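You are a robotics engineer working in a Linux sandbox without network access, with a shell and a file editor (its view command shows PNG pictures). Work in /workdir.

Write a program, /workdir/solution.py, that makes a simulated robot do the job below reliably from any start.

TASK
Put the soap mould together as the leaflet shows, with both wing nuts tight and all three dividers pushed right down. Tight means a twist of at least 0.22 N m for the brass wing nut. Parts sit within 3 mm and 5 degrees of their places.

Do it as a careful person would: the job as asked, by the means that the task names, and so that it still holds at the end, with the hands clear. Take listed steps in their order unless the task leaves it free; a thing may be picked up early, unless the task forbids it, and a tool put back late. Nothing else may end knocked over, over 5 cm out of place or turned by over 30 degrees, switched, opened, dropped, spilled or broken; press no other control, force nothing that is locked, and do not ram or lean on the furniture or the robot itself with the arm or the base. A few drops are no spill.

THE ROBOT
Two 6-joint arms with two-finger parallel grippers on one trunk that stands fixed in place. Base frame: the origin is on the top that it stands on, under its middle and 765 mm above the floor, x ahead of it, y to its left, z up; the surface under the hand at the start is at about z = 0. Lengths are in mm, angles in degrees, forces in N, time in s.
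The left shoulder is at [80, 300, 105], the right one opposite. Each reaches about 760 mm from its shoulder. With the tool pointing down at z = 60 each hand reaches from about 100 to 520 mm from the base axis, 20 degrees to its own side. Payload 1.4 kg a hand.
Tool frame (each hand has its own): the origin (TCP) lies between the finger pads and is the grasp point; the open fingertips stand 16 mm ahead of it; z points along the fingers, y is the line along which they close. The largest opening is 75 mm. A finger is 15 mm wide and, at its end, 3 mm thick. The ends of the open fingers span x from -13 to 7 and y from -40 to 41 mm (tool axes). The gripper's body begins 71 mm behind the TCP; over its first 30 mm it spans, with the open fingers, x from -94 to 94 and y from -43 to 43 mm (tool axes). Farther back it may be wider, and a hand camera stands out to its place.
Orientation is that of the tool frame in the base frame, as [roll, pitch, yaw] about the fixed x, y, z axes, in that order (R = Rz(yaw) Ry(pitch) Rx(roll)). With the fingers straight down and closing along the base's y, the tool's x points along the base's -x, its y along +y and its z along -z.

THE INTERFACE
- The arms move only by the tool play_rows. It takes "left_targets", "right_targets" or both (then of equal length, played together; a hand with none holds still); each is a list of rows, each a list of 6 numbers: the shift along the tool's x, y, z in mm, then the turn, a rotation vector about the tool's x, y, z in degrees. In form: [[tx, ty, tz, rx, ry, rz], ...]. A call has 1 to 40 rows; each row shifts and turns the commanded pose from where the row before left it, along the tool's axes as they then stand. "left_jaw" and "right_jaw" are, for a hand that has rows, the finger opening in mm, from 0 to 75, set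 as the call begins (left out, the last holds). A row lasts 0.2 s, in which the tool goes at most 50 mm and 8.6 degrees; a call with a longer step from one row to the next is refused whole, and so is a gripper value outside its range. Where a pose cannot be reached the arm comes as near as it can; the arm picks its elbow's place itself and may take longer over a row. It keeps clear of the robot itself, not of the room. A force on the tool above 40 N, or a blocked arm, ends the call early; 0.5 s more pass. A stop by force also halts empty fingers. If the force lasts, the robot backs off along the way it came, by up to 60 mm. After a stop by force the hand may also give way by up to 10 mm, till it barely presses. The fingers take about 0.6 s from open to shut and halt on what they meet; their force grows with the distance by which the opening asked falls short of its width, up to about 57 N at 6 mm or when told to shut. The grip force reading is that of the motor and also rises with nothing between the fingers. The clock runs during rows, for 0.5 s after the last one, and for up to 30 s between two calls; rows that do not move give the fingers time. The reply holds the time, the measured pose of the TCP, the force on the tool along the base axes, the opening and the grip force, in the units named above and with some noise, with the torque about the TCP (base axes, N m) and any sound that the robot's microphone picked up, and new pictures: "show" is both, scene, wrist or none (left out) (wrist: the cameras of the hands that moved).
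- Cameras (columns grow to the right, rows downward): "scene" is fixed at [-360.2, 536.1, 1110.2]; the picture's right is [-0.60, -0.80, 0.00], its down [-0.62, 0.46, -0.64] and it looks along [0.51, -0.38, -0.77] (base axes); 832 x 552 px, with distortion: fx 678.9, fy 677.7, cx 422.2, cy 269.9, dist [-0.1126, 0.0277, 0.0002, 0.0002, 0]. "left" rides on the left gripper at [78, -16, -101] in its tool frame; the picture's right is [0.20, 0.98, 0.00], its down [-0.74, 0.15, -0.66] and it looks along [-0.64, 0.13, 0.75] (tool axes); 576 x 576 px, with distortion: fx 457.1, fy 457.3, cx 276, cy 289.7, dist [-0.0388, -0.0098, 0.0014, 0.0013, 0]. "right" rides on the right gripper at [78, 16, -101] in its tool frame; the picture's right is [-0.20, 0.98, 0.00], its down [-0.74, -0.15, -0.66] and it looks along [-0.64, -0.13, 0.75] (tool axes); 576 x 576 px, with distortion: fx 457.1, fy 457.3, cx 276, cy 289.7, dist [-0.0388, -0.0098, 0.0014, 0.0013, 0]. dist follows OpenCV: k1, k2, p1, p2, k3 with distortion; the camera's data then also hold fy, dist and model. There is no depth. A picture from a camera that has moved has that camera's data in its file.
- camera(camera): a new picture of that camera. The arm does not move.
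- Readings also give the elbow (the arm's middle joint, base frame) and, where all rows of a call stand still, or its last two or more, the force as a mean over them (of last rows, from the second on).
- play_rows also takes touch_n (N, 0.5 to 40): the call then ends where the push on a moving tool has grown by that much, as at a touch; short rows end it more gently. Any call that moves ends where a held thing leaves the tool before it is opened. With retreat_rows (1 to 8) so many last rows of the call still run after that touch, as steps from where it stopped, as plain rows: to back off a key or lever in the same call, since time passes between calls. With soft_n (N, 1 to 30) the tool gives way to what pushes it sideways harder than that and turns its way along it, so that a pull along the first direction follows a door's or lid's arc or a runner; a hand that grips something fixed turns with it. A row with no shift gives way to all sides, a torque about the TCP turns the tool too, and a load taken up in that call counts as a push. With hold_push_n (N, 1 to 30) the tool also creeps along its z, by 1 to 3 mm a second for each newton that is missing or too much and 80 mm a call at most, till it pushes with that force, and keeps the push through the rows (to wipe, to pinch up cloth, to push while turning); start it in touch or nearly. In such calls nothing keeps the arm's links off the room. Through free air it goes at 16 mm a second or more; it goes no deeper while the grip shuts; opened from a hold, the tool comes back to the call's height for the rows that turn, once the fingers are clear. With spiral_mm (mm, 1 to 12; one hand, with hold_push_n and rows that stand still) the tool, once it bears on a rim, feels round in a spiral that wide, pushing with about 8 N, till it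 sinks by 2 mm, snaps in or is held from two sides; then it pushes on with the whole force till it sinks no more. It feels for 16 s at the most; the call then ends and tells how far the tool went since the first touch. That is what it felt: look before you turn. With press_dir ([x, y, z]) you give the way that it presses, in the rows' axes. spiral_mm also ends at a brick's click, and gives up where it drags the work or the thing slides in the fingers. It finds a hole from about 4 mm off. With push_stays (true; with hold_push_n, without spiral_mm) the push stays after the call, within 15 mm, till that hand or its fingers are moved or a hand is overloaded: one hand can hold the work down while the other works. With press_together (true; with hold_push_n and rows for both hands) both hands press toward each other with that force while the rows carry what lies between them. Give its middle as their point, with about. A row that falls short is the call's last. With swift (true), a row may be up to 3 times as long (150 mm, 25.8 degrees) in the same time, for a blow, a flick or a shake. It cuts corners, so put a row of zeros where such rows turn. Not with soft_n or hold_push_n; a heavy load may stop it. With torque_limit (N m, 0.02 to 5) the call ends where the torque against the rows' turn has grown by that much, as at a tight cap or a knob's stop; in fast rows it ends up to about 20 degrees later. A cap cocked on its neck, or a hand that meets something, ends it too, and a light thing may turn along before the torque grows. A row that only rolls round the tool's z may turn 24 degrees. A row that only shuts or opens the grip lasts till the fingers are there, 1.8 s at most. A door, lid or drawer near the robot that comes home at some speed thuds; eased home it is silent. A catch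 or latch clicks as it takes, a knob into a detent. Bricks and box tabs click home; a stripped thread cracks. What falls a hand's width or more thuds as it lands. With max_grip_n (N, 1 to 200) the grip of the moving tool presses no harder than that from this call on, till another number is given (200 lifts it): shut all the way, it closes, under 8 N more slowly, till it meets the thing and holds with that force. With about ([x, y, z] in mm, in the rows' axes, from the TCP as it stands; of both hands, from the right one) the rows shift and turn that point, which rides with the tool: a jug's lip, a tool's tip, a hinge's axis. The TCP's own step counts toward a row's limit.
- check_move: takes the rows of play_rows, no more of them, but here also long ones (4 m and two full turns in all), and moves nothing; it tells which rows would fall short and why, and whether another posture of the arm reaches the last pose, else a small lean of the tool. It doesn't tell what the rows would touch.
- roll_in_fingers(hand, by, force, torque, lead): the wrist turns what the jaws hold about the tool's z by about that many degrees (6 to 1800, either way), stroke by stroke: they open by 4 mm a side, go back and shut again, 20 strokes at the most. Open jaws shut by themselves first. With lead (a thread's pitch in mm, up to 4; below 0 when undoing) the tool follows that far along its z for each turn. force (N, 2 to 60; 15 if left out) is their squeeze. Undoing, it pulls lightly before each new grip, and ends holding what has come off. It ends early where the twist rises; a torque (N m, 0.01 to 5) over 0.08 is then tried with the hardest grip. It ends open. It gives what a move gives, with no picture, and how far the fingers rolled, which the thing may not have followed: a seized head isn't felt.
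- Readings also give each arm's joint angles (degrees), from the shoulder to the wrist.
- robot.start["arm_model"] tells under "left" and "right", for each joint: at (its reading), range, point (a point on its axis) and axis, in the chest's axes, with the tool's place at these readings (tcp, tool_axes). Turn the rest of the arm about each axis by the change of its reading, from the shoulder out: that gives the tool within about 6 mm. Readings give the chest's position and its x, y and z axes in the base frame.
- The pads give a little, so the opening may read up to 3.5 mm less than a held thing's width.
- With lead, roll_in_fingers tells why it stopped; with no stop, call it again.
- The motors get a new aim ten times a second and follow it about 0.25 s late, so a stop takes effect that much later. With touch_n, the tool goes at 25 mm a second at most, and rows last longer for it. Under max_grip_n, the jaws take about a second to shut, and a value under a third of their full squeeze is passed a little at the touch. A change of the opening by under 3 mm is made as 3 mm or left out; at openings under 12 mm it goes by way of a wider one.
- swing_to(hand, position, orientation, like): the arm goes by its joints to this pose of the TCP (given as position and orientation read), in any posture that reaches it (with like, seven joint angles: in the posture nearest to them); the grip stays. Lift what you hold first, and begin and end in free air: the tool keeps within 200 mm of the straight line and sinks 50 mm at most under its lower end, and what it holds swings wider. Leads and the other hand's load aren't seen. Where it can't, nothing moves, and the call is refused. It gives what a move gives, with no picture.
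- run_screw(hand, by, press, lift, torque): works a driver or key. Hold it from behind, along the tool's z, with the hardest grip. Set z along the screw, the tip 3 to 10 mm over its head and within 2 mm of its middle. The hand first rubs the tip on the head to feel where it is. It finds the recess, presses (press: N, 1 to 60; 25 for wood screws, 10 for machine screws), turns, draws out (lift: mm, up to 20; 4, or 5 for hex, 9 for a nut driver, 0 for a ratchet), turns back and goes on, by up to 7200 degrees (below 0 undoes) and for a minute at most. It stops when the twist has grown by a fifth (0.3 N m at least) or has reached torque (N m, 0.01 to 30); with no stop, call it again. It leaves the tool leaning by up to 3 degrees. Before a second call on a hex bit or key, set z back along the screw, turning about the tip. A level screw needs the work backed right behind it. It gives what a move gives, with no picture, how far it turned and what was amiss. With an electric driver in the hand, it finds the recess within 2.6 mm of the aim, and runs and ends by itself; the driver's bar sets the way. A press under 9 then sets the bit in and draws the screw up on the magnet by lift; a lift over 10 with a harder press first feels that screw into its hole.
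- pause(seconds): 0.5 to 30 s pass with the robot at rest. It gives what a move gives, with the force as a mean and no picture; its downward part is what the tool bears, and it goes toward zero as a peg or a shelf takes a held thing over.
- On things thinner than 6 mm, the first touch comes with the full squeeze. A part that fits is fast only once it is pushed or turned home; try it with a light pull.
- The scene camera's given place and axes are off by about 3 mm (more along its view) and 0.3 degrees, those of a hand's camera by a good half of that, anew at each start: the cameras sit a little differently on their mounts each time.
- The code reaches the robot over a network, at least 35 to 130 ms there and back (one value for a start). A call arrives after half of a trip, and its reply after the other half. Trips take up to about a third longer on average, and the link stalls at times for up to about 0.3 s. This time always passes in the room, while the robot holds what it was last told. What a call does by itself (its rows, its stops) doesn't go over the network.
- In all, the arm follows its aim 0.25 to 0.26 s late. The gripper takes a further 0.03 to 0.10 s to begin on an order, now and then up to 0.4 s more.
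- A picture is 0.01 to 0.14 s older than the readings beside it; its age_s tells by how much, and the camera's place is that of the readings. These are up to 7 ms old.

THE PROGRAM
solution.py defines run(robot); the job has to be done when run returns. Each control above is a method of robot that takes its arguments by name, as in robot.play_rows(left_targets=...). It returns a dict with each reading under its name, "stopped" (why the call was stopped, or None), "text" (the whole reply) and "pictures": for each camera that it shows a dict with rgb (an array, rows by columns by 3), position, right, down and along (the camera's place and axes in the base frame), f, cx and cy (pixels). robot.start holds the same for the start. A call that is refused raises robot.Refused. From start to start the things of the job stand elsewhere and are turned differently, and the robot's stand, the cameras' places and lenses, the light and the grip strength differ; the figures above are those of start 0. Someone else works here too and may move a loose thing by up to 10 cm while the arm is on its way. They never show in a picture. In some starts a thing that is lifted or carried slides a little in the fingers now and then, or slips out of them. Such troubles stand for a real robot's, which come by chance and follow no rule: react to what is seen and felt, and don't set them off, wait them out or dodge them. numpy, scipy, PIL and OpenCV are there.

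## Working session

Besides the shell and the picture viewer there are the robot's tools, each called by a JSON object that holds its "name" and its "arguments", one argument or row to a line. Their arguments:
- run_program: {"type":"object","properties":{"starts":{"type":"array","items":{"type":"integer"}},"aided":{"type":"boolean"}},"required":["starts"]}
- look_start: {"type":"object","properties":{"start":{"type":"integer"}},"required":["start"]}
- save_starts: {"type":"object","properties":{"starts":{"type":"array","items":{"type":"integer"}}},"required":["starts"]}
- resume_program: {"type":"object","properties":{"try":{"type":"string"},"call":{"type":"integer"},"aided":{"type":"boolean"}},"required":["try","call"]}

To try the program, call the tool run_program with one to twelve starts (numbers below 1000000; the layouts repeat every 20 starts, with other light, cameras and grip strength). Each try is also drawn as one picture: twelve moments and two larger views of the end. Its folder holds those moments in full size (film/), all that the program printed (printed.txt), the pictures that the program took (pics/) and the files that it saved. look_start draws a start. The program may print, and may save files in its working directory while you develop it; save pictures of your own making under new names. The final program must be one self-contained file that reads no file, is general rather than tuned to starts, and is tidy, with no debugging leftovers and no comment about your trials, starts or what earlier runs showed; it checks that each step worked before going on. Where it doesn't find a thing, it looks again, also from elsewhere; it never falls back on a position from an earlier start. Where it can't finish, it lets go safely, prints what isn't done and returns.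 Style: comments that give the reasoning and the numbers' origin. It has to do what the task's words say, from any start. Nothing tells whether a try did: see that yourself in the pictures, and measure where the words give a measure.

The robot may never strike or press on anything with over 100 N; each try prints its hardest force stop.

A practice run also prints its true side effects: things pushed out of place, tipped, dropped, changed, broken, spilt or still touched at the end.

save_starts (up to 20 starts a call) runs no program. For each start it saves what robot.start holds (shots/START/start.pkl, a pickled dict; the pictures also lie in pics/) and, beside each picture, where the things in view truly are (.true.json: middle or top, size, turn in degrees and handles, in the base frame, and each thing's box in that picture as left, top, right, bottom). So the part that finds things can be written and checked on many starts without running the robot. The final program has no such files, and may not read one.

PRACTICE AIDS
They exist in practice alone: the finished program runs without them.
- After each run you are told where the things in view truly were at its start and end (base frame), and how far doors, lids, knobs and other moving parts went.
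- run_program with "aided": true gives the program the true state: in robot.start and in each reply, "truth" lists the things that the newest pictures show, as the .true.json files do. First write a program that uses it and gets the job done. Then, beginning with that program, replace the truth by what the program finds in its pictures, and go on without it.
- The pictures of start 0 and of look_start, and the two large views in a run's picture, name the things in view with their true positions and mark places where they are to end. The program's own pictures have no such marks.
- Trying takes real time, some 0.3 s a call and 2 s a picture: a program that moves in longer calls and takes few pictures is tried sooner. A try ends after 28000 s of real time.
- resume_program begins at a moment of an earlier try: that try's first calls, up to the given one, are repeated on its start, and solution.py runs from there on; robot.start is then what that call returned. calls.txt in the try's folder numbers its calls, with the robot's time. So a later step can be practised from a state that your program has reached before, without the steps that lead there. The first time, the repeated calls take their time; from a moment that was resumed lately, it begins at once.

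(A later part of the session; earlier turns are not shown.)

```bash
cd /workdir && sed -n 430,860p src/80_job.py
```

```text
        """Measures anew how a part sits in the hand, for it may have tipped, or slid by about that many mm.

        Returns False if the picture shows that it isn't anywhere near there.
        """
        part, pads = arm.load, shift(-2, 0, 10)
        before, doubt = part.relative(), np.array([slid, 0.1, slid, 0.2, 4, 0.2])
        part.loosen(doubt, pads)
        shown, share = eye.snap([part])[part]
        if shown < World.ENOUGH or share > World.FITS + 0.12:
            return True
        view = self.world.view(eye.name, eye.picture)
        tipped = arm.pose() @ pads @ turn(Y, np.arange(-30, 31, 5.0)) @ inverse(pads) @ before
        sunk = shift(z=-slid * np.array([2.5, 5, 7.5, 10])) @ arm.pose() @ before
        found = Hunt(self.world, part).choose(view, [*tipped, *sunk], 1.5 * doubt, arm.pose() @ pads)
        part.place(arm.limb.tool, inverse(arm.pose()) @ part.pose() if found else before, doubt + 0.5, pads)
        self.world.see(view, [part])
        dev("  gauge", found, to_vector(inverse(before) @ part.relative()))  # dev
        return not part.suspect

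    def check_load(self, arm):
        """Looks whether the part is still in the hand, and how."""
        if not self.gauge(arm, arm, 3):
            arm.load.known = False
            raise Trouble(f"the {arm.load.kind} has slid in the fingers")

    def grasp(self, part, hold):
        """Grips a part where it rests."""
        arm, grasp = hold.arm, part.pose() @ hold.grasp
        (way,), (length,) = run_ins(arm, arm.terrain(without=part), part, hold.grasp[None], hold.opening)
        arm.set_jaw(hold.opening)
        try:
            arm.require(arm.limb.solve(grasp))
            arm.travel(arm.limb.solve(arm.clear_above(shift(*(length * way[:2]), LIFT) @ grasp)))
        except NoWay:
            arm.shun(arm.limb.solve(grasp))
            raise
        if part.kind == "nut":
            # Its height is known best from what it rests on; it may have rocked or rolled since it was seen.
            part.place(None, shift(z=np.clip(self.world.sinking(part), -4, 4)) @ part.pose(), sigmas(2, 0.7, 0, 2))
            part.loosen((0, 0, 0, 10, 2, 4), part.pose() @ shift(z=9))
        self.seize(part, hold, way, [12] if way[2] > 0.95 else [length, min(length, 12)])

    def take(self, part, hold):
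        """Picks a part up, and checks how it has come to sit in the hand."""
        arm, lift, seat = hold.arm, lift_of(self.world, part), None if part.seat is None else seat_of(part)
        self.grasp(part, hold)
        lifted = shift(z=lift) @ arm.pose()
        if seat is not None:
            self.unslot(Descent(arm, seat))
        arm.go(lifted, step=8)
        arm.rise_clear()
        self.check_load(arm)
        # If it has slid down in the fingers, it may not be clear yet.
        arm.rise_clear()

    def unslot(self, descent):
        """Draws a short divider just out of its slot. If the long one comes along, both go back while the ribs guide it."""
        long = self.world.of("long")[0]
        descent.move(GATES["short"][-1] + 4)
        if self.gainsays(descent.arm, long):
            descent.move(7)
            long.loosen(sigmas(1, 4, 1.5, 0.3))
            long.home = False
            self.leave_seated(descent, descent.arm)
            raise Trouble("the long divider clings to the short one")

    def pass_over(self, carry):
        """Passes the load to the other hand."""
        giver, heir, hold = carry.hold.arm, carry.heir.arm, carry.heir
        part, away = giver.load, shift(z=-Meeting.AWAY)
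        if not heir.parked():
            self.park()
        giver.travel(giver.limb.solve(carry.place @ inverse(part.relative())))
        self.check_load(giver)
        carry.hold.grasp = inverse(part.relative())
        if np.isinf(Meeting(part, carry.hold, hold).tightness(4.5)):
            raise Trouble(f"the {part.kind} has slid in the fingers")
        heir.travel(heir.limb.solve(part.pose() @ hold.grasp @ away), hold.opening)
        try:
            self.seize(part, hold, -heir.pose()[:3, 2], [35, 12])
            giver.load = None
        finally:
            leaver = giver if heir.load else heir
            leaver.set_jaw(min(giver.limb.opening + 1 + LEAVE_GAP, 75) if heir.load else hold.opening)
            leaver.go(leaver.pose() @ away, step=8)
        self.check_load(heir)

    def hover(self, arm, seat):
        """Brings the part over its seat. Returns the descent, and the hand to watch it: if it can, the other one."""
        part = arm.load
        descent = Descent(arm, seat)
        entry = ENTRY[part.kind]
        arm.require(arm.limb.solve(descent.tool(0)))
        arm.travel(arm.limb.solve(descent.tool(entry + HOVER)))
        self.check_load(arm)
        target = descent.target()[:3, 3] + (0, 0, entry)
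        # The hand's own camera looks along the pads, so the other one had best look across them.
        along = unit(np.cross(arm.pose()[:3, 1], UP))
        unlike = [arm.line_of_sight(target), unit(along - (0, 0, 0.7)), unit(-along - (0, 0, 0.7))]
        verdict = arm.other.look_at(target, [part, self.world.base], 200 if part.kind == "nut" else 240,
                                    unlike, [arm.limb.solve(descent.tool(0))])
        if self.world.base.suspect:
            raise Trouble("the base isn't where it was")
        if verdict and verdict[part][1] < World.FITS + 0.1:
            self.gauge(arm, arm.other, 3)
        dev("hover", descent.error(), "in hand", to_vector(part.relative()))  # dev
        return descent, arm.other if verdict else arm

    def insert(self, arm, seat):
        """Lowers the load into a seat. Where it lands on a rim instead, it is lifted a little and aimed anew."""
        part, world = arm.load, self.world
        descent, eye = self.hover(arm, seat)
        checkpoint(self, "hover", arm=arm, seat=seat)  # dev
        # A divider is only set into its push fit: it would slide in the fingers if they pressed it home.
        lowest, down, snug = (7, 12.5, SNUG) if part.kind in DIVIDERS else (-6, 2.5, 0)
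        gates, pecks = list(GATES[part.kind]), 0
        while True:
            gate = gates.pop(0) if gates else 0
            if gate:
                descent.near(gate)
            # 8 mm beyond a rim, the soft arm presses with under 25 N.
            goal = max(gate - 8 if gate else descent.height() - 14, lowest)
            descent.move(goal)
            felt = descent.error()
            # A rim under one end tips the part with next to no force, which only a picture shows.
            if gate or goal == lowest or felt[2] > goal + 3:
                world.base.loosen(sigmas(0.5, 0, 0, 0.2))
                self.gauge(arm, eye, 1)
            height, tipped = proud(part, descent.error()), descent.error()[4] - felt[4]
            dev("  down?", descent.error(), height, tipped)  # dev
            if height < down or goal + 3 < height < snug:
                break
            if height > goal + 5:
                pecks += 1
                if pecks > 8:
                    # Every second time, it is put down and looked at afresh.
                    self.jams[part] += 1
                    part.known = self.jams[part] % 2 == 1
                    raise Trouble(f"the {part.kind} doesn't go in")
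                gates.insert(0, max(gate, felt[2], 4))
                descent.try_elsewhere(tipped * (part.kind != "nut"))
                descent.move(gates[0] + 10)
        dev("seated", part.kind, descent.error(), pecks)  # dev
        self.leave_seated(descent, eye)

    def leave_seated(self, descent, eye):
        """Lets go of a part that has been lowered into its seat, and checks that it stays there."""
        arm, part, world = descent.arm, descent.part, self.world
        self.release(arm, world.base)
        if part.kind in DIVIDERS:
            # One that fits loosely drops the rest of the way.
            part.place(world.base, shift(z=-descent.height() / 2) @ part.relative(), sigmas(1, 4, 1.5, 0.7))
        share = max(hand.snap([part])[part][1] for hand in dict.fromkeys((arm, eye)))
        dev("left", part.kind, descent.error(), share)  # dev
        part.suspect = False
        if not ((share > World.FITS or self.confirm(part)) and self.note_seat(part)):
            part.known = False
            raise Trouble(f"the {part.kind} doesn't sit right")

    def settle(self, part):
        """Brings a divider that stands in its seat right home."""
        if part.kind == "short" and not self.presses[part]:
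            # It mostly drops home by itself, and pressing could only swivel it.
            self.measure(part)
            if part.home or part.seat is None:
                return
        if abs(yaw_of(inverse(seat_of(part)) @ part.relative())) > SQUARE:
            self.square_up(part)
        else:
            self.press_home(part)

    def square_up(self, part):
        """Turns a swivelled divider square where it stands; if it were lifted, the other dividers might come along."""
        seat = seat_of(part)
        hold = Plan(self.arms, self.world, part, seat[None]).in_place()
        self.grasp(part, hold)
        descent = Descent(hold.arm, seat)
        for _ in range(2):
            descent.move(descent.height() - 1, 1)
            descent.learn(0.8)
        dev("squared", descent.error())  # dev
        self.leave_seated(descent, descent.arm)

    def press_home(self, part):
        """Presses a divider down with the shut fingertips: the long one on its higher half, a short one on its middle."""
        length, top = part.shape.corners[:, [0, 2]].max(0) * (part.kind == "long", 1)
        spot = lambda: part.pose() @ shift(length * np.clip(40 * part.pose()[2, 0], -0.55, 0.55), 0, top)
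        costs = [awkwardness(arm, arm.terrain(), shift(z=3) @ spot()[None], PRESSERS, 0, [shift(z=LIFT) @ spot()[None]])[0]
                 for arm in self.arms]
        side, number = np.unravel_index(np.argmin(costs), np.shape(costs))
        arm, hand = self.arms[side], PRESSERS.poses[number]
        self.presses[part] += 1
        if np.isfinite(np.min(costs)):
            dev("press", part.kind, arm.name, np.min(costs), to_vector(part.relative()))  # dev
            arm.travel(arm.limb.solve(shift(z=LIFT) @ spot() @ hand), 60)
            if self.gainsays(arm, part):
                return self.search(part)
            arm.set_jaw(0)
            arm.go(shift(z=4) @ spot() @ hand, 1.5, step=6)
            arm.bear_down()
            arm.go(shift(z=LIFT) @ spot() @ hand, step=8)
        self.measure(part)

    def measure(self, part):
        """Looks how far down a divider is, and how square."""
        part.loosen(sigmas(0.5, 1.5 + 3 * (not part.home), *((1.5, 0.3) if part.kind == "long" else (0.5, 2.5))))
        if not (self.confirm(part) and self.note_seat(part)):
            self.search(part)
        dev("measured", part.kind, part.seat, part.home, to_vector(part.relative()))  # dev

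    def release(self, arm, support):
        """Eases off, so that the soft arm won't spring forward, then opens and rises. The part now rests on the support."""
        part = arm.load
        arm.play(arm.steps(shift(z=-1) @ arm.pose(), 3))
        part.place(support, inverse(support.pose()) @ part.pose() if support else part.pose(), sigmas(1.5, 1.5, 1.5, 1))
        arm.load = None
        arm.set_jaw(min(arm.limb.opening + 1 + LEAVE_GAP, 75))
        arm.go(shift(z=LIFT) @ arm.pose(), step=8)

    def set_down(self, arm, place):
        """Lowers the load onto a resting place, 4 mm at a time till it sinks no more, and lets go."""
        part = arm.load
        floor = apply(place, part.shape.corners)[:, 2].min()
        tool = lambda height: shift(z=height) @ place @ inverse(part.relative())
        height = lambda: apply(part.pose(), part.shape.corners)[:, 2].min() - floor
        arm.require(arm.limb.solve(tool(0)))
        arm.travel(arm.limb.solve(tool(LIFT - 10)))
        if part.known:
            self.check_load(arm)
        arm.go(tool(6), step=6)
        for _ in range(6):
            before = height()
            arm.play(arm.steps(tool(before - 4), 2))
            dev("lower", height(), arm.limb.force)  # dev
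            if height() > before - 1.5 or height() < -1:
                break
        self.release(arm, None)
        if part.kind == "nut":
            part.known = False      # it rocks as it comes to rest, so it is looked for anew
        elif part.known:
            arm.snap([part])
        dev("  set down", to_vector(inverse(place) @ part.pose()), tilt_of(part.pose()))  # dev

    def let_go(self, arm):
        """Puts the load down however it is held, at a near spot where it gets lowest; it may tip over there."""
        part = arm.load
        points = np.vstack([hand_points(arm.side, arm.limb.opening + TAKE_GAP), arm.load_points(250)])
        x, y = handy_spots(self.world, 20.0)
        spot, yaw = grid(range(len(x)), (0, -30, 30, -60, 60, 90))
        tools = shift(x[spot], y[spot]) @ turn(Z, yaw) @ shift(*-arm.pose()[:2, 3]) @ arm.pose()
        points = apply(tools, points)
        terrain = arm.terrain()
        drop, roomy = ((points[..., 2] - terrain.under(points, margin)).min(1) for margin in (3, 30))
        q = arm.limb.solve(shift(z=-drop) @ tools)
        merit = drop + roomy - 0.05 * norm(tools[:, :2, 3] - arm.pose()[:2, 3], axis=1)
        possible = (joint_margin(q) > 8) & (arm.own_gap(q) > 25) & (arm.link_gap(q, terrain) > 10) & ~arm.shuns(q)
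        best = np.argmax(np.where(possible, merit, -np.inf))
        part.known = False
        self.set_down(arm, shift(z=-drop[best]) @ tools[best] @ part.relative())

    def push(self, plan):
        """Pushes a loose part to a better spot with the fingertips. Returns whether there was a way to."""
        part = plan.part
        arm, first, way = plan.push(self.left.random, self.pushes[part])
        self.pushes[part] += 1
        if arm:
            dev("push", part.kind, arm.name, to_vector(first), way)  # dev
            arm.set_jaw(PUSHERS.width)
            arm.require(arm.limb.solve(first))
            arm.travel(arm.limb.solve(shift(z=LIFT) @ first))
            arm.snap()
            part.known, self.misses[part] = False, 0
            arm.go(first, 2, step=5)
            # In stretches of some 25 mm, so that the height is put right between them.
            count = int(norm(way) / 30) + 1
            for pose in between(first, shift(*way) @ first, np.arange(1, count + 1) / count):
                arm.go(pose, step=5)
                part.place(None, shift(*(0.7 * way / count)) @ part.pose(), np.zeros(6))
            arm.go(shift(z=LIFT) @ arm.pose(), step=8)
        return arm is not None

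    def strays(self):
        """The loose parts that lie on the base or reach over it, the uppermost first. They are in the way."""
        base = self.world.base
        loose = [part for part in self.world.known() if part.kind in GRASPS and part.parent is None]
        loose.sort(key=lambda part: -part.middle()[2])
        back, half = inverse(base.pose()), base.shape.corners[:, :2].max(0)
        return [part for part in loose if (np.abs(apply(back @ part.pose(), part.shape.points)[:, :2]) < half).all(1).any()]

    def clear_away(self, part):
        """Moves a stray part whose turn hasn't come, with any grasp or else by a push. Returns whether there was a way to."""
        plan = Plan(self.arms, self.world, part, seats_of(part.kind)[0])
        carry = plan.cheapest(plan.options, [plan.taking(*option)[None] for option in plan.options])
        dev("clear away", part.kind, carry.cost)  # dev
        if np.isinf(carry.cost) or self.misses[part] > 3:
            return self.push(plan)
        self.take(part, carry.hold)
        self.let_go(carry.hold.arm)
        return True

    def choose(self, kind, number):
        """Picks the part for a seat, and the first carry."""
        world, options = self.world, []
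        parts = [part for part in world.of(kind) if part.seat is None]
        parts = [part for part in self.strays() if part.kind == kind] or parts
        moves = [(part, number, 0) for part in parts]
        if (kind, number) == ("short", 1):
            # A short divider can't be stood on the table, but it can wait for another grasp in the near seat.
            near = [part for part in world.of(kind) if part.seat == 0]
            moves += [(part, 1, Plan.HOP) for part in near]
            moves += [(part, 0, Plan.HOP) for part in parts if not near]
        for part, seat, extra in moves:
            plan = Plan(self.arms, world, part, seats_of(kind)[seat])
            carry = plan.from_rest()
            options.append((carry.cost + extra, plan, carry))
        return min(options, key=lambda option: option[0])[1:]

    def fit(self, kind, number):
        """Makes one move toward filling a seat: a carry, or the screwing or pressing down of what stands there."""
        world = self.world
        part = next((part for part in world.of(kind) if part.seat == number), None)
        if part and kind == "nut":
            return Screwing(self.arms, world, part).run()
        if part:
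            return self.settle(part)
        arm = next((arm for arm in self.arms if arm.load), None)
        if arm and arm.load.kind != kind:
            self.let_go(arm)
            return
        strays = self.strays()
        wanted = [part for part in strays if part.kind == kind][-1:]       # that one can go straight to the seat
        if arm:
            plan = Plan(self.arms, world, arm.load, seats_of(kind)[number])
        elif any(self.clear_away(part) for part in strays if part not in wanted):
            return
        else:
            plan, carry = self.choose(kind, number)
            hopeless = carry.cost > Plan.PUSH or self.misses[plan.part] > 3
            if hopeless and plan.part.parent is None and self.push(plan):
                return
            if not np.isfinite(carry.cost):
                plan.part.suspect = True
                raise Trouble(f"no way to bring the {kind} to its place")
            arm = carry.hold.arm
            dev("carry", kind, arm.name, carry.cost, carry.seat is not None, to_vector(carry.hold.grasp), to_vector(carry.place))  # dev
            self.take(plan.part, carry.hold)
        carry = plan.from_hand(arm)
        dev("held", carry.cost, carry.seat is not None, carry.heir is not None, to_vector(carry.hold.grasp), to_vector(carry.place))  # dev
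        if not np.isfinite(carry.cost):
            self.let_go(arm)
        elif carry.heir:
            self.pass_over(carry)
        elif carry.seat is None:
            self.set_down(arm, carry.place)
        else:
            self.insert(arm, carry.seat)

    def open_steps(self):
        """The leaflet's steps that are still to do. The far short divider goes first, for it may need the near seat."""
        steps = [("side", 0), ("side", 1), ("end", 0), ("end", 1), ("nut", 0), ("nut", 1), ("long", 0), ("short", 1), ("short", 0)]
        return [(kind, number) for kind, number in steps
                if not any(part.seat == number and part.home for part in self.world.of(kind))]

    def recover(self):
        """After trouble: the hands let go of all but their loads and rise clear; a load that sits badly is put down."""
        for arm in self.arms:
            if not arm.load and arm.jaw < 1:
                arm.set_jaw(min(arm.limb.opening + 10, 75))
            arm.rise_clear()
            if arm.load and not arm.load.known:
                self.let_go(arm)

    def assemble(self):
        """Works through the steps. After any trouble it looks again and plans afresh from what it finds."""
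        tries, stuck = collections.Counter(), False
        while self.open_steps():
            step = self.open_steps()[0]
            # What was in an arm's way a while ago needn't be any longer.
            if tries[step] % 5 == 0:
                for arm in self.arms:
                    arm.refused = arm.refused[:0]
            tries[step] += 1
            if tries[step] > 25 or self.left.limb.time > self.PATIENCE:
                raise Trouble(f"the {step[0]} can't be fitted")
            try:
                if stuck:
                    self.recover()
                stuck = False
                self.review(self.world.bodies)
                if step in self.open_steps()[:1]:
                    self.fit(*step)
                # The short dividers ride on the long one, so if they are still down at the end, all three are.
                for part in [] if self.open_steps() else self.world.of("short"):
                    self.measure(part)
            except Trouble as trouble:
                dev("TROUBLE", trouble)  # dev
                stuck = True
            checkpoint(self, step[0] + "_stuck" * stuck)  # dev

    def finish(self):
        """Leaves the hands empty and clear, and says what isn't done."""
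        with contextlib.suppress(Trouble):
            self.recover()
        for arm in self.arms:
            with contextlib.suppress(Trouble):
                if arm.load:
                    self.let_go(arm)
        with contextlib.suppress(Trouble):
            self.park()
        undone = ", ".join(f"{kind} {number + 1}" for kind, number in self.open_steps())
        print(f"Not done: {undone}." if undone else "The mould is together.")

    def run(self):
        try:
            self.survey()
            checkpoint(self, "survey")  # dev
            self.assemble()
        except (Trouble, self.robot.Refused) as trouble:
            print(f"Giving up: {trouble}.")
        self.finish()


def run(robot):
    Job(robot).run()
```

```bash
cd /workdir && grep -n "def handy_spots" -A22 src/70_grasps.py; sed -n 120,231p src/30_shapes.py; cat dev/st.py; ls runs/047_start82 | head -30
```

```text
208:def handy_spots(world, spacing):
209-    """x and y of spots on the table in easy reach."""
210-    spots = np.transpose(grid(np.arange(130, 420, spacing), np.arange(-400, 401, spacing)))
211-    return spots[(cramped(spots) == 0) & (inland(world, spots) > 10)].T
212-
213-
214-def resting_places(world, terrain, part):
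215-    """Free spots to put a part down between two grasps.
216-
217-    Returns its poses, what each costs, and the number of the pose in which it ends up.
218-    """
219-    shape, nut = part.shape, part.kind == "nut"
220-    if part.kind not in ("nut", "end", "side"):
221-        return np.zeros((0, 4, 4)), np.zeros(0), np.zeros(0, int)      # dividers are too thin to stand
222-    x, y = handy_spots(world, 10.0)
223-    spots = np.c_[x, y, 0 * x]
224-    spots[:, 2] = terrain.under(spots)
225-    ring = circle(0, 0, 0, 28, 16)
226-    level = np.abs(terrain.under(spots[:, None] + ring) - spots[:, 2:]).max(1) < 1
227-    room = sum(terrain.under(spots, margin) < spots[:, 2] + 21 for margin in (30, 45, 60, 80, 100))
228-    usable = level & (spots[:, 2] < BOARD_TOP + 2) & (room > 1)
229-    # Roomy ones, spread out, and best where both arms reach.
230-    merit = np.where(usable, room - np.abs(y) / 100 - np.abs(x - 200) / 150, -np.inf)
NOTCH_X, SLOT_X = 99.2, 31.1
WALL_TOP = 76.0                 # of the sides and ends, once in the mould
BOARD_TOP = 8.0
WING_TIP = (22.7, 15.7)         # radius and height of a wing's outermost point
NUT_BITES, PITCH = 7.3, 1.25    # a nut slides down the stud to that far over the lug; the thread is M8
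NUT_LYING = 117.0               # the tilt at which a nut rests on its boss and both wings


def base_shape():
    """It is 280 x 170, but its rounded edges show 0.4 mm further in."""
    length, width = 139.6, 84.6
    groove, upper = both(6.35, GROOVE_Y), (GROOVE_FLOOR, BASE_TOP)
    pieces = [box(both(length), both(width), (0.5, GROOVE_FLOOR)), box(both(length), both(groove[0]), upper)]
    for s in (-1, 1):
        pieces += [box(both(length), (s * groove[1], s * width), upper), rod(s * STUD_X, 0, 3.9, (BASE_TOP, STUD_TOP - 1))]
        pieces += [box((t * 120.9, t * length), (s * groove[0], s * groove[1]), upper) for t in (-1, 1)]
    return Shape(pieces)


def end_shape():
    """The lug lies toward -y, the two ribs toward +y."""
    lug = box(both(14.75), (-37, -6), (44, 56))
    ribs = [box((s * 2.45, s * 7.45), (6, 10), (0, 54)) for s in (-1, 1)]
    plate = comb(150, 12, 56, both(GROOVE_Y), 12.8, (0, 29))
    return Shape(plate + [lug] + ribs, [(circle(0, NOTCH_X - STUD_X, 56, 4.7, 12), UP)])


def nut_shape():
    """z is the thread's axis and the wings lie along x."""
    wing = ((7.9, 4), (19.5, 8.5), WING_TIP, (20, 22.5), (12, 21.8), (7.9, 13))
    wings = [np.array([(s * r, y, z) for r, z in wing for y in both(2.25)]) for s in (-1, 1)]
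    bore = [(circle(0, 0, 11, 4.3, 12), UP), (circle(0, 0, 0, 4.3, 12), (0, 0, -1))]
    return Shape([rod(0, 0, 8.8, (0, 11))] + wings, bore, step=1.5, colour="brass")


def board_shape(racks):
    """A felt board with racks, each two rails: (x, y, length, gap)."""
    rails = [box(both(length / 2, x), (y + s * gap / 2, y + s * (gap / 2 + 6.2)), (BOARD_TOP, 23))
             for x, y, length, gap in racks for s in (-1, 1)]
    felt = np.array([(132.2 * x, 102.2 * y, BOARD_TOP) for x, y in ((1, 1), (-1, 1), (-1, -1), (1, -1), (1, 1))])
    shape = Shape([box(both(140), both(110), (0, BOARD_TOP))] + rails, [(felt, UP)])
    shape.colours[(np.abs(shape.skin) < felt[0] + 0.01).all(1)] = COLOURS.index("felt")
    return shape


def leaflet_shape():
    """A panel that leans back; it is cut into strips so that a map of heights shows the slope."""
    zs = np.linspace(0, 265, 12)
    return Shape([np.array([(x, y, z) for z in pair for x in both(210) for y in both(2, 94 - 0.575 * z)])
                  for pair in zip(zs, zs[1:])], step=8.0, colour="white")


# Where the parts stand on their boards.
LEFT_RACKS = {"side": [(0, 0), (0, 70)], "long": [(0, -70)]}
RIGHT_RACKS = {"end": [(40, 75), (40, 5)], "short": [(-60, -78), (65, -78)]}

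SHAPES = {
    "base": base_shape(),
    "side": Shape(comb(240, 12, 60, both(NOTCH_X), 13, (32, 60))),
    "end": end_shape(),
    "long": Shape(comb(185, 4, 68, both(SLOT_X), 4.7, (34, 68)), colour="white"),
    "short": Shape(comb(88.5, 4, 68, [0], 4.8, (0, 34)), colour="blue"),
    "nut": nut_shape(),
    "left board": board_shape([(x, y, 140, 12.3) for x, y in LEFT_RACKS["side"]]
                              + [(x, y, 120, 4.3) for x, y in LEFT_RACKS["long"]]),
    "right board": board_shape([(x + d, y, 15.6, 12.7) for x, y in RIGHT_RACKS["end"] for d in both(28.2)]
                               + [(x, y, 70, 4.5) for x, y in RIGHT_RACKS["short"]]),
    "leaflet": leaflet_shape(),
}

PLATES = ("side", "end", "long", "short")
# The tilts about its length at which a part can come to rest: standing, lying, and leaning on something.
# The other things only stand.
RESTS = {"side": [(0, 180), (90,), (45, 70, 110, 135)],
         "end": [(0, 180), (55, -90), (-50, 90, -130)],
         "long": [(0,), (90,), (30, 60, 120, 150)],
         "short": [(0,), (90,), (30, 60, 120, 150)],
         "nut": [(0, 180), (65, 90, NUT_LYING)]}

# The robot's own outline. A finger (that on +y, its pad at y = 0) has at each
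# z its back x, the y of its inner face and the y of its outer face.
FINGER_FRONT = 4.4
FINGER_TIP = 17.0
FINGER_PROFILE = ((FINGER_TIP, -6, 0.3, 1.8), (15, -9, 0.3, 3.5), (1, -21.4, 0.4, 6.2), (-9, -30.6, 1.1, 8),
                  (-19, -39.7, 1.7, 12), (-34, -53.6, 2.7, 18.4), (-50, -70, 3, 24), (-71, -94, 3, 29))
FINGER = [np.array([(x, y, z) for z, back, *ys in pair for x in (back, FINGER_FRONT) for y in ys])
          for pair in zip(FINGER_PROFILE, FINGER_PROFILE[1:])]
PALM = [box((-94, 8), both(45), (-92, -66)), rod(-44, 0, 31, (-200, -92), 8)]
MAST = [rod(0, 0, 45, (0, 100), 12), np.vstack([circle(0, 0, 75, 26), circle(-162, 0, 545, 26)]),
        box((-190, -65), both(55), (540, 715))]
FOOT_PLATES = [box(both(36, 60), both(104, 300 * side), (0, 20)) for side in (-1, 1)]


def hand_pieces(opening):
    return [(p + (0, opening / 2, 0)) * (1, s, 1) for p in FINGER for s in (-1, 1)] + PALM


def camera_pieces(side):
    """The camera's case behind its lens, and the bracket that carries it."""
    return [box((65, 105), both(22, -16 * side), (-132, -88)), box((-15, 70), both(18), (-135, -112))]


def arm_balls(frames):
    """Centres and radii of balls that cover the arm from its foot to the wrist, whose motor stands out."""
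    def point(link, *xyz):
        return apply(frames[link], np.array([xyz], float))[..., 0, :]

    links = ((point(0, 0, 0, 0), point(1, 0, 0, 0), 3, 48), (point(1, 0, 0, 0), point(2, 0, 0, 0), 8, 42),
             (point(2, FOREARM[0], 0, 0), point(3, 0, 0, 0), 8, 38), (point(3, 0, 0, 0), point(4, 0, 0, 0), 2, 45),
             (point(3, -66, 0, 70), point(4, 0, 0, 0), 1, 46))
    centres = [a + (b - a) * t for a, b, count, _ in links for t in np.linspace(0, 1, count)]
    return np.stack(centres, -2), np.array([r for _, _, count, r in links for _ in range(count)], float)
import os; os.environ.setdefault('OPENBLAS_NUM_THREADS','1')
exec(open('/workdir/dev/sim0.py').read())
RESUME=''
exec(open('/workdir/dev/hooks.py').read()); _D['dir']='/tmp'
def state(run,name): return _load(open(glob.glob(f'/workdir/runs/{run}/state_{name}*.pkl')[0],'rb').read(),None)[0]
calls.txt
film
film.png
log.txt
o0000_left.jpg
o0000_right.jpg
o0000_scene.jpg
o0008_left.jpg
o0009_right.jpg
o0009_scene.jpg
o0013_left.jpg
o0017_left.jpg
o0021_right.jpg
o0025_right.jpg
o0031_right.jpg
o0038_right.jpg
o0044_right.jpg
o0048_right.jpg
o0054_left.jpg
o0056_left.jpg
o0060_left.jpg
o0065_left.jpg
o0071_right.jpg
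o0075_right.jpg
o0079_left.jpg
o0080_right.jpg
o0086_left.jpg
o0088_left.jpg
o0092_left.jpg
o0099_left.jpg
```

```bash
cd /workdir && cat src/60_arm.py
```

```text
# ----------------------------------------------------------------------------
# Moving without touching anything
# ----------------------------------------------------------------------------

class Trouble(Exception):
    """A step didn't work out. The job looks again and retries, or gives up."""


class NoWay(Trouble):
    """A move was found to be impossible before it began."""


class Terrain:
    """A map of the heights of the known things. The hands always come from above, so it is enough."""

    CORNER, CELLS = np.array([-260.0, -760.0]), (1040, 1520)      # cells of 1 mm

    def __init__(self, bodies):
        pieces = [apply(b.pose(), p) for b in bodies for p in b.shape.pieces] + MAST[:1] + FOOT_PLATES
        self.heights = np.zeros(self.CELLS, np.float32)
        for piece in sorted(pieces, key=lambda p: p[:, 2].max()):
            outline = cv2.convexHull(np.rint((piece[:, :2] - self.CORNER)[:, ::-1] * 16).astype(np.int32))
            cv2.fillConvexPoly(self.heights, outline, float(piece[:, 2].max()), shift=4)
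        self.widened = {0: self.heights}

    def under(self, points, margin=0):
        """The greatest height within margin of each point."""
        if margin not in self.widened:
            self.widened[margin] = cv2.dilate(self.heights, np.ones((2 * margin + 1,) * 2, np.uint8))
        cells = np.fmin(np.fmax(points[..., :2] - self.CORNER + 0.5, 0), np.array(self.CELLS) - 1)
        i, j = np.moveaxis(cells.astype(int), -1, 0)
        return self.widened[margin][i, j]

    def hits(self, points, margin, above=None):
        """Whether any of the points comes within margin of a thing's side, or within `above` of its top."""
        return (points[..., 2] < self.under(points, margin) + (margin if above is None else above)).any(-1)


def outline_points(pieces, step):
    """Corners of the pieces, and points along their edges."""
    ends = np.array([e[:2] for p in pieces for e in hull_edges(ConvexHull(p))])
    points = [np.linspace(a, b, int(norm(b - a) / step) + 2) for a, b in ends]
    return np.unique(np.vstack(points).round(1), axis=0)


# The pads' front edge stands at x = 7, says the brief: a little ahead of the finger that the camera sees.
FINGER_POINTS = np.vstack([outline_points(FINGER[:3], 7), outline_points(FINGER[3:], 14), box([7], (0.3, 3), (16, 8, 0))])
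PALM_POINTS = np.vstack([box(np.linspace(-94, 8, 6), np.linspace(-45, 45, 5), [-69]), outline_points(PALM[1:], 60)])
CAMERA_POINTS = {side: outline_points(camera_pieces(side), 25) for side in (1, -1)}


def hand_points(side, opening):
    """Points on the outline of a hand and its camera (tool axes)."""
    finger = FINGER_POINTS + (0, opening / 2, 0)
    return np.vstack([finger, finger * (1, -1, 1), PALM_POINTS, CAMERA_POINTS[side]])


def hand_balls(side, tool, opening, load=()):
    """Balls that cover a hand, its camera, and the points of what it holds (tool axes)."""
    y = opening / 2 + 8
    balls = [(-44, 0, -170, 45), (-44, 0, -115, 42), (85, -16 * side, -110, 33), (30, 0, -123, 25)]
    balls += [(x, s * (y + dy), z, r) for s in (-1, 1)
              for x, dy, z, r in ((-4, -5, 3, 17), (-18, 0, -26, 28), (-15, 6, -65, 30), (-65, 6, -68, 33))]
    balls = np.array(balls + [(*point, 12) for point in load])
    return apply(tool, balls[:, :3]), balls[:, 3]


def gap_between(these, those):
    """The least room between two sets of balls, each given as centres and radii."""
    (a, radii), (b, others) = these, those
    squares = (a * a).sum(-1)[..., None] + (b * b).sum(-1)[..., None, :] - 2 * a @ np.swapaxes(b, -1, -2)
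    return (np.sqrt(np.abs(squares)) - radii[:, None] - others).min((-1, -2))


MAST_BALLS = (np.vstack([np.linspace((0, 0, 60), (-162, 0, 545), 12), [(-125, 0, 625)]]), np.r_[48, [32] * 11, 115])


class Arm:
    """Moves one arm. All poses given to it are true ones; it turns them into the robot's own readings."""

    PARKED = np.array([-5.0, 2, 78, 75, 90, 0])     # high over its own board, with the hand drawn in
    NOTHING = np.array([[0, 0, -60.0]])             # a point between the fingers stands for no load
    # Where the camera has a clear view: between the open fingers, away from the gripper's body, and beyond either fingertip.
    RAYS = np.array([(0, -0.22, 1), (-0.4, -0.32, 1), (0.4, -0.32, 1)])

    def __init__(self, robot, world, name):
        self.robot, self.world, self.name = robot, world, name
        self.limb, self.side = world.limbs[name], world.limbs[name].side
        self.other = None
        self.aim = self.limb.read       # where the present command would bring the free arm to rest, as read
        self.jaw = self.limb.opening
        self.load, self.grip = None, 0.0    # what it holds, and the opening at which it took that
        self.imagined = None
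        self.refused = np.zeros((0, 6))     # postures that lately didn't work out
        self.barred = np.zeros((0, 6))      # postures that the robot never allows
        self.random = np.random.default_rng(1)

    def pose(self):
        return self.limb.tool.pose()

    def play(self, aims, jaw=None, lag=30, **options):
        """Plays rows through these poses (as read), and tells why it was stopped, if it was.

        lag is how far (mm) the soft arm may stay behind without anything being amiss.
        """
        if jaw is not None and jaw != self.jaw:
            self.jaw = options[self.name + "_jaw"] = float(np.clip(jaw, 0, 75))
        if apart(self.aim, aims[0])[1] > 8.4:       # a row may turn by 8.6 degrees at most
            aims = [between(self.aim, aims[0], 0.5), *aims]
        aims = np.array(aims)
        for i in range(0, len(aims), 40):
            some = aims[i:i + 40]
            rows = to_vector(inverse(np.concatenate([[self.aim], some[:-1]])) @ some)
            reply = self.robot.play_rows(**{self.name + "_targets": rows.tolist()}, **options)
            for limb in self.world.limbs.values():
                limb.note(reply)
            lacking = re.findall(r"short by ([\d.]+) mm", str([reply[key] for key in reply if "out of reach" in key]))
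            short = not reply["stopped"] and (any(float(mm) > 1 for mm in lacking) or apart(some[-1], self.limb.read)[0] > lag)
            # A call that ends early leaves the command where the tool is.
            self.aim = self.limb.read if reply["stopped"] or short else some[-1]
            self.check_grip()
            self.other.check_grip()
            if short:
                self.shun(solve_joints(self.side, some[-1]))
                raise Trouble(f"the {self.name} arm fell short")
            if reply["stopped"]:
                return reply["stopped"]
        return None

    def move(self, aims, jaw=None, **options):
        """The same where no stop is to be expected."""
        stopped = self.play(aims, jaw, **options)
        if stopped:
            raise Trouble(f"the {self.name} arm was stopped: {stopped}")

    def check_grip(self):
        """The thinnest part holds the fingers 3 mm apart, so they close by more than half of that if it slips out."""
        part, opening = self.load, self.limb.opening
        if part and opening < self.grip - 1.8:
            if opening > 1.5:
                self.grip, part.known = opening, False
                raise Trouble(f"the {part.kind} twisted in the fingers")
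            part.lose()
            self.load = None
            raise Trouble(f"the {part.kind} slipped from the fingers")

    def as_read(self, poses):
        """What the robot will read when the tool truly is at these poses."""
        q = self.limb.solve(poses)
        if (joint_margin(q) < -0.5).any():
            raise NoWay(f"the {self.name} arm can't reach there")
        return chain(self.side, q)[-1]

    def steps(self, goal, step=25.0, angle=6.0):
        """Poses on the straight way from the present aim to a true pose."""
        goal = self.as_read(goal)
        distance, turned = apart(self.aim, goal)
        count = int(max(distance / step, turned / angle)) + 1
        return between(self.aim, goal, np.arange(1, count + 1) / count)

    def learn_rest(self):
        """In free air: friction leaves the arm about 1 mm off at random, sag more steadily; take half of it in."""
        distance, turned = apart(self.aim, self.limb.read)
        self.aim = between(self.aim, self.limb.read, 0.5 if distance < 3 and turned < 1 else 0.85)

    def go(self, goal, within=None, step=15.0):
        """Goes straight to a pose; with `within`, it tries until it is that near (mm) or rests on something."""
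        before = self.limb.force[2]
        for _ in range(4 if within else 1):
            self.move(self.steps(goal, step))
            # Friction alone changes the reading by up to 6 N.
            if self.limb.force[2] > max(before, 0) + 8:
                break
            self.learn_rest()
            distance, turned = apart(goal, self.pose())
            if within is None or (distance < within and turned < within / 2):
                break

    def bear_down(self):
        """Presses straight down, with nearly the 40 N that would end a call, till nothing gives; then it eases off.

        A push fit takes up to 25 N, and the joints' friction adds to the reading. The arm gives 1 mm for 1 to 3 N.
        """
        for _ in range(20):
            height, deeper = self.pose()[2, 3], np.clip((36 - self.limb.force[2]) / 3, 1.5, 7)
            dev("   press", self.pose()[:3, 3], self.limb.force, deeper)  # dev
            if self.play(shift(z=np.linspace(0, -deeper, 4)[1:]) @ self.aim, lag=70) or norm(self.limb.force) > 37:
                break
            if self.limb.force[2] > 32 and height - self.pose()[2, 3] < 0.4 * deeper:
                break
        dev("   pressed", self.pose()[:3, 3], self.limb.force)  # dev
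        self.play(self.steps(shift(z=-2) @ self.pose(), 4))

    def set_jaw(self, opening):
        self.play([self.aim], opening)

    @contextlib.contextmanager
    def holding(self, points):
        """For planning: reckons with these points in the hand (tool axes), or with None as an empty hand."""
        self.imagined = self.NOTHING if points is None else points
        try:
            yield
        finally:
            self.imagined = None

    def load_points(self, count):
        """Up to that many points of what the hand holds (tool axes)."""
        points = self.imagined
        if points is None:
            points = apply(self.load.relative(), self.load.shape.points) if self.load else self.NOTHING
        return points[::len(points) // count + 1]

    def balls(self, q, opening=None):
        """Balls that cover the links, and balls that cover the hand with its load."""
        frames = self.limb.frames(q)
        opening = max(self.limb.opening, self.jaw) if opening is None else opening
        return arm_balls(frames), hand_balls(self.side, frames[-1], opening, self.load_points(24))

    def own_gap(self, q, opening=None):
        """The room that the hand has from its own arm (but for the last links), and either from the camera's mast."""
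        (centres, radii), hand = self.balls(q, opening)
        return np.minimum.reduce([gap_between(hand, (centres[..., :-5, :], radii[:-5])),
                                  gap_between(hand, MAST_BALLS), gap_between((centres, radii), MAST_BALLS)])

    def load_gap(self, q):
        """The same for the thing in the hand, which the robot doesn't know of."""
        frames, points = self.limb.frames(q), self.load_points(24)
        (centres, radii), load = arm_balls(frames), (apply(frames[-1], points), np.full(len(points), 8.0))
        return np.minimum(gap_between(load, (centres[..., :-5, :], radii[:-5])), gap_between(load, MAST_BALLS))

    def link_gap(self, q, terrain):
        """The room under the links; the wrist's motor comes lowest."""
        centres, radii = arm_balls(self.limb.frames(q))
        return np.min([(centres[..., 6:, 2] - share * radii[6:] - terrain.under(centres[..., 6:, :], reach)).min(-1)
                       for share, reach in ((1, 22), (0.7, 45))], 0)

    def shun(self, q):
        self.refused = np.vstack([self.refused, np.nan_to_num(q)])

    def shuns(self, q):
        """Whether postures are like one that didn't work out."""
        return (np.abs(q[..., None, :] - np.vstack([self.refused, self.barred])).max(-1) < 7).any(-1)

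    def gap_to_other(self, q, posture=None, opening=None):
        """The room between this arm and the other one, as that stands or in a given posture."""
        others = self.other.balls(self.other.limb.joints.q if posture is None else posture)
        return np.minimum.reduce([gap_between(a, b) for a in self.balls(q, opening) for b in others])

    def crowding(self, q, terrain, opening, alone=False):
        """For postures: 0 with ample room, 1 where it gets close to something, 2 where it may touch.

        With `alone`, the other arm is taken to be parked, for it can be sent away.
        """
        points = apply(self.limb.frames(q)[-1], np.vstack([hand_points(self.side, opening), self.load_points(250)]))
        gap = np.minimum.reduce([4 + 0.7 * self.own_gap(q, opening), self.load_gap(q), self.link_gap(q, terrain),
                                 self.gap_to_other(q, self.PARKED if alone else None) - 8])
        return np.where(terrain.hits(points, 5) | (gap < 4), 2, terrain.hits(points, 18) | (gap < 20))

    def terrain(self, without=None):
        carried = (self.load, self.other.load, without)
        return Terrain([b for b in self.world.known() if b not in carried])

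    def along(self, corners, step, angle):
        """Postures along straight joint moves through the corners, at most that far apart."""
        path = [corners[0]]
        for a, b in zip(corners, corners[1:]):
            tools = chain(self.side, np.linspace(a, b, 9))[-1]
            distances, angles = apart(tools[:-1], tools[1:])
            count = int(8 * max(distances.max() / step, angles.max() / angle)) + 1
            path += list(np.linspace(a, b, count + 1)[1:])

    def route(self, goal, opening):
        """The shortest of some ways to a posture, with room to spare; the detours lift the hand at either end."""
        start, terrain = self.limb.joints.q, self.terrain()

        def lifted(q, degrees, joints):
            return np.clip(q + degrees * np.array([0, *joints, 0, 0]), LOWER + 3, UPPER - 3)

        # By the shoulder, or by the elbow, which also takes the hand away from the upper arm.
        lifts = [(-1, 0, 1), (-1, 0, 0), (0, -1, 0.5)]
        ways = [[start, goal]]
        ways += [[start, lifted(start, a, joints), lifted(goal, b, joints), goal]
                 for a, b in ((5, 5), (12, 12), (0, 14), (14, 0), (22, 22), (34, 34)) for joints in lifts]
        plain = len(ways)
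        for joints in lifts * 17:
            a, b, c = self.random.uniform(0, 30, 3)
            middle = lifted((start + goal) / 2 + self.random.normal(0, (15, 8, 15, 15, 15, 30)), c + 10, joints)
            ways.append([start, lifted(start + self.random.normal(0, 2, 6), a, joints), middle, lifted(goal, b, joints), goal])
        best, refusals = (np.inf, None), 0
        for number, corners in enumerate(ways):
            path = self.along(corners, 9, 3)
            if len(path) >= best[0] or (number >= plain and best[1] is not None):
                continue
            crowding = self.crowding(path, terrain, opening)
            # It may have to begin in a tight spot, so the first steps are only made costly.
            cost = len(path) + 8 * (crowding ** 2).sum()
            shunned = self.shuns(path)
            if cost < best[0] and not (crowding[3:] == 2).any() and not (shunned[1:] > shunned[:-1]).any():
                if self.objection(path):
                    refusals += 1
                else:
                    best = (cost, corners)
                if refusals > 6:
                    break
        return best[1]

    def objection(self, path):
        """Asks the robot about the way through these postures. Returns why it would fall short, or an empty text."""
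        aims = chain(self.side, path[np.linspace(0, len(path) - 1, min(len(path), 40)).astype(int)])[-1]
        rows = to_vector(inverse(np.concatenate([[self.aim], aims[:-1]])) @ aims)
        return self.robot.check_move(**{self.name + "_targets": rows.tolist()})["text"].partition("fall short")[2]

    def require(self, q):
        """Makes sure that the arm can take a posture at all, and sends the other arm out of the way."""
        if joint_margin(q) < 0:
            raise NoWay(f"the {self.name} arm can't reach there")
        way = np.linspace(self.limb.joints.q, q, 13)[1:]
        if self.gap_to_other(way).min() < 30 and not self.other.load and not np.array_equal(q, self.PARKED):
            with contextlib.suppress(NoWay):
                self.other.park()
        if self.own_gap(q) < 35 and "no clear posture" in self.objection(way):
            self.barred = np.vstack([self.barred, q])
            raise NoWay(f"the {self.name} arm would come too near the robot")

    def travel(self, q, jaw=None):
        """Goes to a posture by a free way."""
        self.require(q)
        opening = self.limb.opening if self.load else max(self.limb.opening, self.jaw if jaw is None else jaw)
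        corners = self.route(q, opening)
        if corners is None and not (self.other.parked() or self.other.load or np.array_equal(q, self.PARKED)):
            self.other.park()
            corners = self.route(q, opening)
        if corners is None:
            self.shun(q)
            raise NoWay(f"the {self.name} arm finds no free way")
        # Well under the rows' limits: gentle enough that the soft arm stays on its path.
        path = self.along(corners, 28, 7)
        # A stop takes effect 0.25 s late, so the hand sinks among the things at no more than 12 mm a row.
        heights = chain(self.side, path)[-1][:, 2, 3]
        rows = np.where(heights[1:] < 170, np.ceil(-np.diff(heights) / 12).clip(1), 1).astype(int)
        path = np.vstack([np.linspace(a, b, count + 1)[1:] for a, b, count in zip(path, path[1:], rows)])
        self.move(chain(self.side, path)[-1], jaw)
        self.learn_rest()

    def parked(self):
        return np.abs(self.limb.joints.q - self.PARKED).max() < 4

    def park(self):
        if not self.parked():
            self.refused = self.refused[np.abs(self.refused - self.PARKED).max(1) > 7]
            self.travel(self.PARKED)

    def clear_above(self, pose):
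        """That pose, raised as far as it takes for the hand and its load to be clear of all things."""
        points = np.vstack([hand_points(self.side, self.limb.opening), self.load_points(250)])
        poses = shift(z=np.arange(0, 101, 5.0)) @ pose
        return poses[np.argmin([*self.terrain().hits(apply(poses[:-1], points), 6), False])]

    def rise_clear(self):
        """Rises until the hand and its load are clear, with 10 mm to spare for the arm's sag."""
        with contextlib.suppress(NoWay):
            for _ in range(5):
                lack = (self.clear_above(self.pose()) - self.pose())[2, 3]
                if lack:
                    self.go(shift(z=min(lack + 10, 25)) @ self.pose(), step=7)

    def snap(self, watch=()):
        """Takes a picture with this hand's camera and corrects the estimate by it."""
        self.picture = self.robot.camera(camera=self.name)["pictures"][self.name]
        return self.world.see(self.world.view(self.name, self.picture), watch)

    def outlooks(self, target, distance, rays, keep_off):
        """The free postures in which the target lies on one of these rays (camera axes), at about that distance."""
        yaw, pitch, far, ray = grid(np.arange(-180, 180, 15.0), (-15, 0, 12, 25, 40, 55), (0.85, 1, 1.2, 1.45), range(len(rays)))
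        turns = turn(Z, yaw) @ turn(Y, -pitch) @ DOWN
        ahead = apply(self.limb.camera.relative(), distance * far[:, None] * unit(rays)[ray])
        q = self.limb.solve(shift(*(target - (turns[:, :3, :3] @ ahead[..., None])[..., 0]).T) @ turns)
        # The model of the arm's sag doesn't hold for an upper arm that leans far back.
        q = q[(joint_margin(q) > 4) & (q[:, 1] > -40) & ~self.shuns(q)]
        # A missing plate may stand on anything. It is 60 mm high, and the hand keeps 18 mm away in any case.
        terrain = self.terrain()
        terrain.heights += 45 * any(not body.known and body.kind != "nut" for body in self.world.bodies)
        q = q[self.crowding(q, terrain, 75, alone=not keep_off and not self.other.load) == 0]
        for posture in keep_off:
            q = q[self.gap_to_other(q, posture, 75) > 25]
        return q

    def viewpoint(self, target, bodies=(), distance=220.0, unlike=(), keep_off=()):
        """A posture from which the camera sees the target point and the bodies well.

        It differs from the ways of looking in `unlike`, and leaves the other arm room for the postures keep_off.
        """
        q = self.outlooks(target, distance, self.RAYS[:1], keep_off)
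        if len(q) < 12 and not keep_off:
            # As next to the arm's own foot, where only the picture's sides reach.
            q = self.outlooks(target, distance, self.RAYS, keep_off)
        if not len(q):
            return None
        tools, mount = self.limb.frames(q)[-1], self.limb.camera.relative()
        ways = target - (tools @ mount)[:, :3, 3]
        merit = (distance / norm(ways, axis=1).clip(distance)) ** 1.5 * np.exp(-norm(q - self.limb.joints.q, axis=1) / 500)
        ways = unit(ways)
        for way in unlike:
            merit *= 1 - 0.9 * np.exp(-(norm(ways - way, axis=1) / 0.5) ** 2)
        if not bodies:
            return q[np.argmax(merit * ways[:, 2] ** 2)]
        best, known, lens = (0, None), self.world.known(), self.limb.lens
        for _ in range(14):
            i = np.argmax(merit)
            camera = tools[i] @ mount
            lens.block(*robot_outline(self.limb, self.other.limb, camera, tools[i], 75))
            c = Contour(lens, camera, bodies, known)
            # What counts is the body that shows least, and then the first one.
            shown = np.bincount(c.owner, c.weights, len(bodies))
            best = max(best, (merit[i] * shown[0] * min(shown.min(), 40), q[i]), key=lambda b: b[0])
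            merit = np.where(norm(ways - ways[i], axis=1) < 0.25, 0, merit)
            if not merit.any():
                break
        return best[1]

    def look_at(self, target, bodies, distance, unlike=(), keep_off=()):
        """Takes a picture from such a viewpoint, watching the first body. Returns the verdicts, or None if it can't."""
        for _ in range(3):
            q = self.viewpoint(target, bodies, distance, unlike, keep_off)
            if q is None:
                break
            try:
                self.travel(q, 75)
            except NoWay:
                dev("  no way to a viewpoint", self.name, q)  # dev
                continue
            return self.snap(bodies[:1])
        return None

    def line_of_sight(self, target):
        return unit(target - self.limb.camera.pose()[:3, 3])
```

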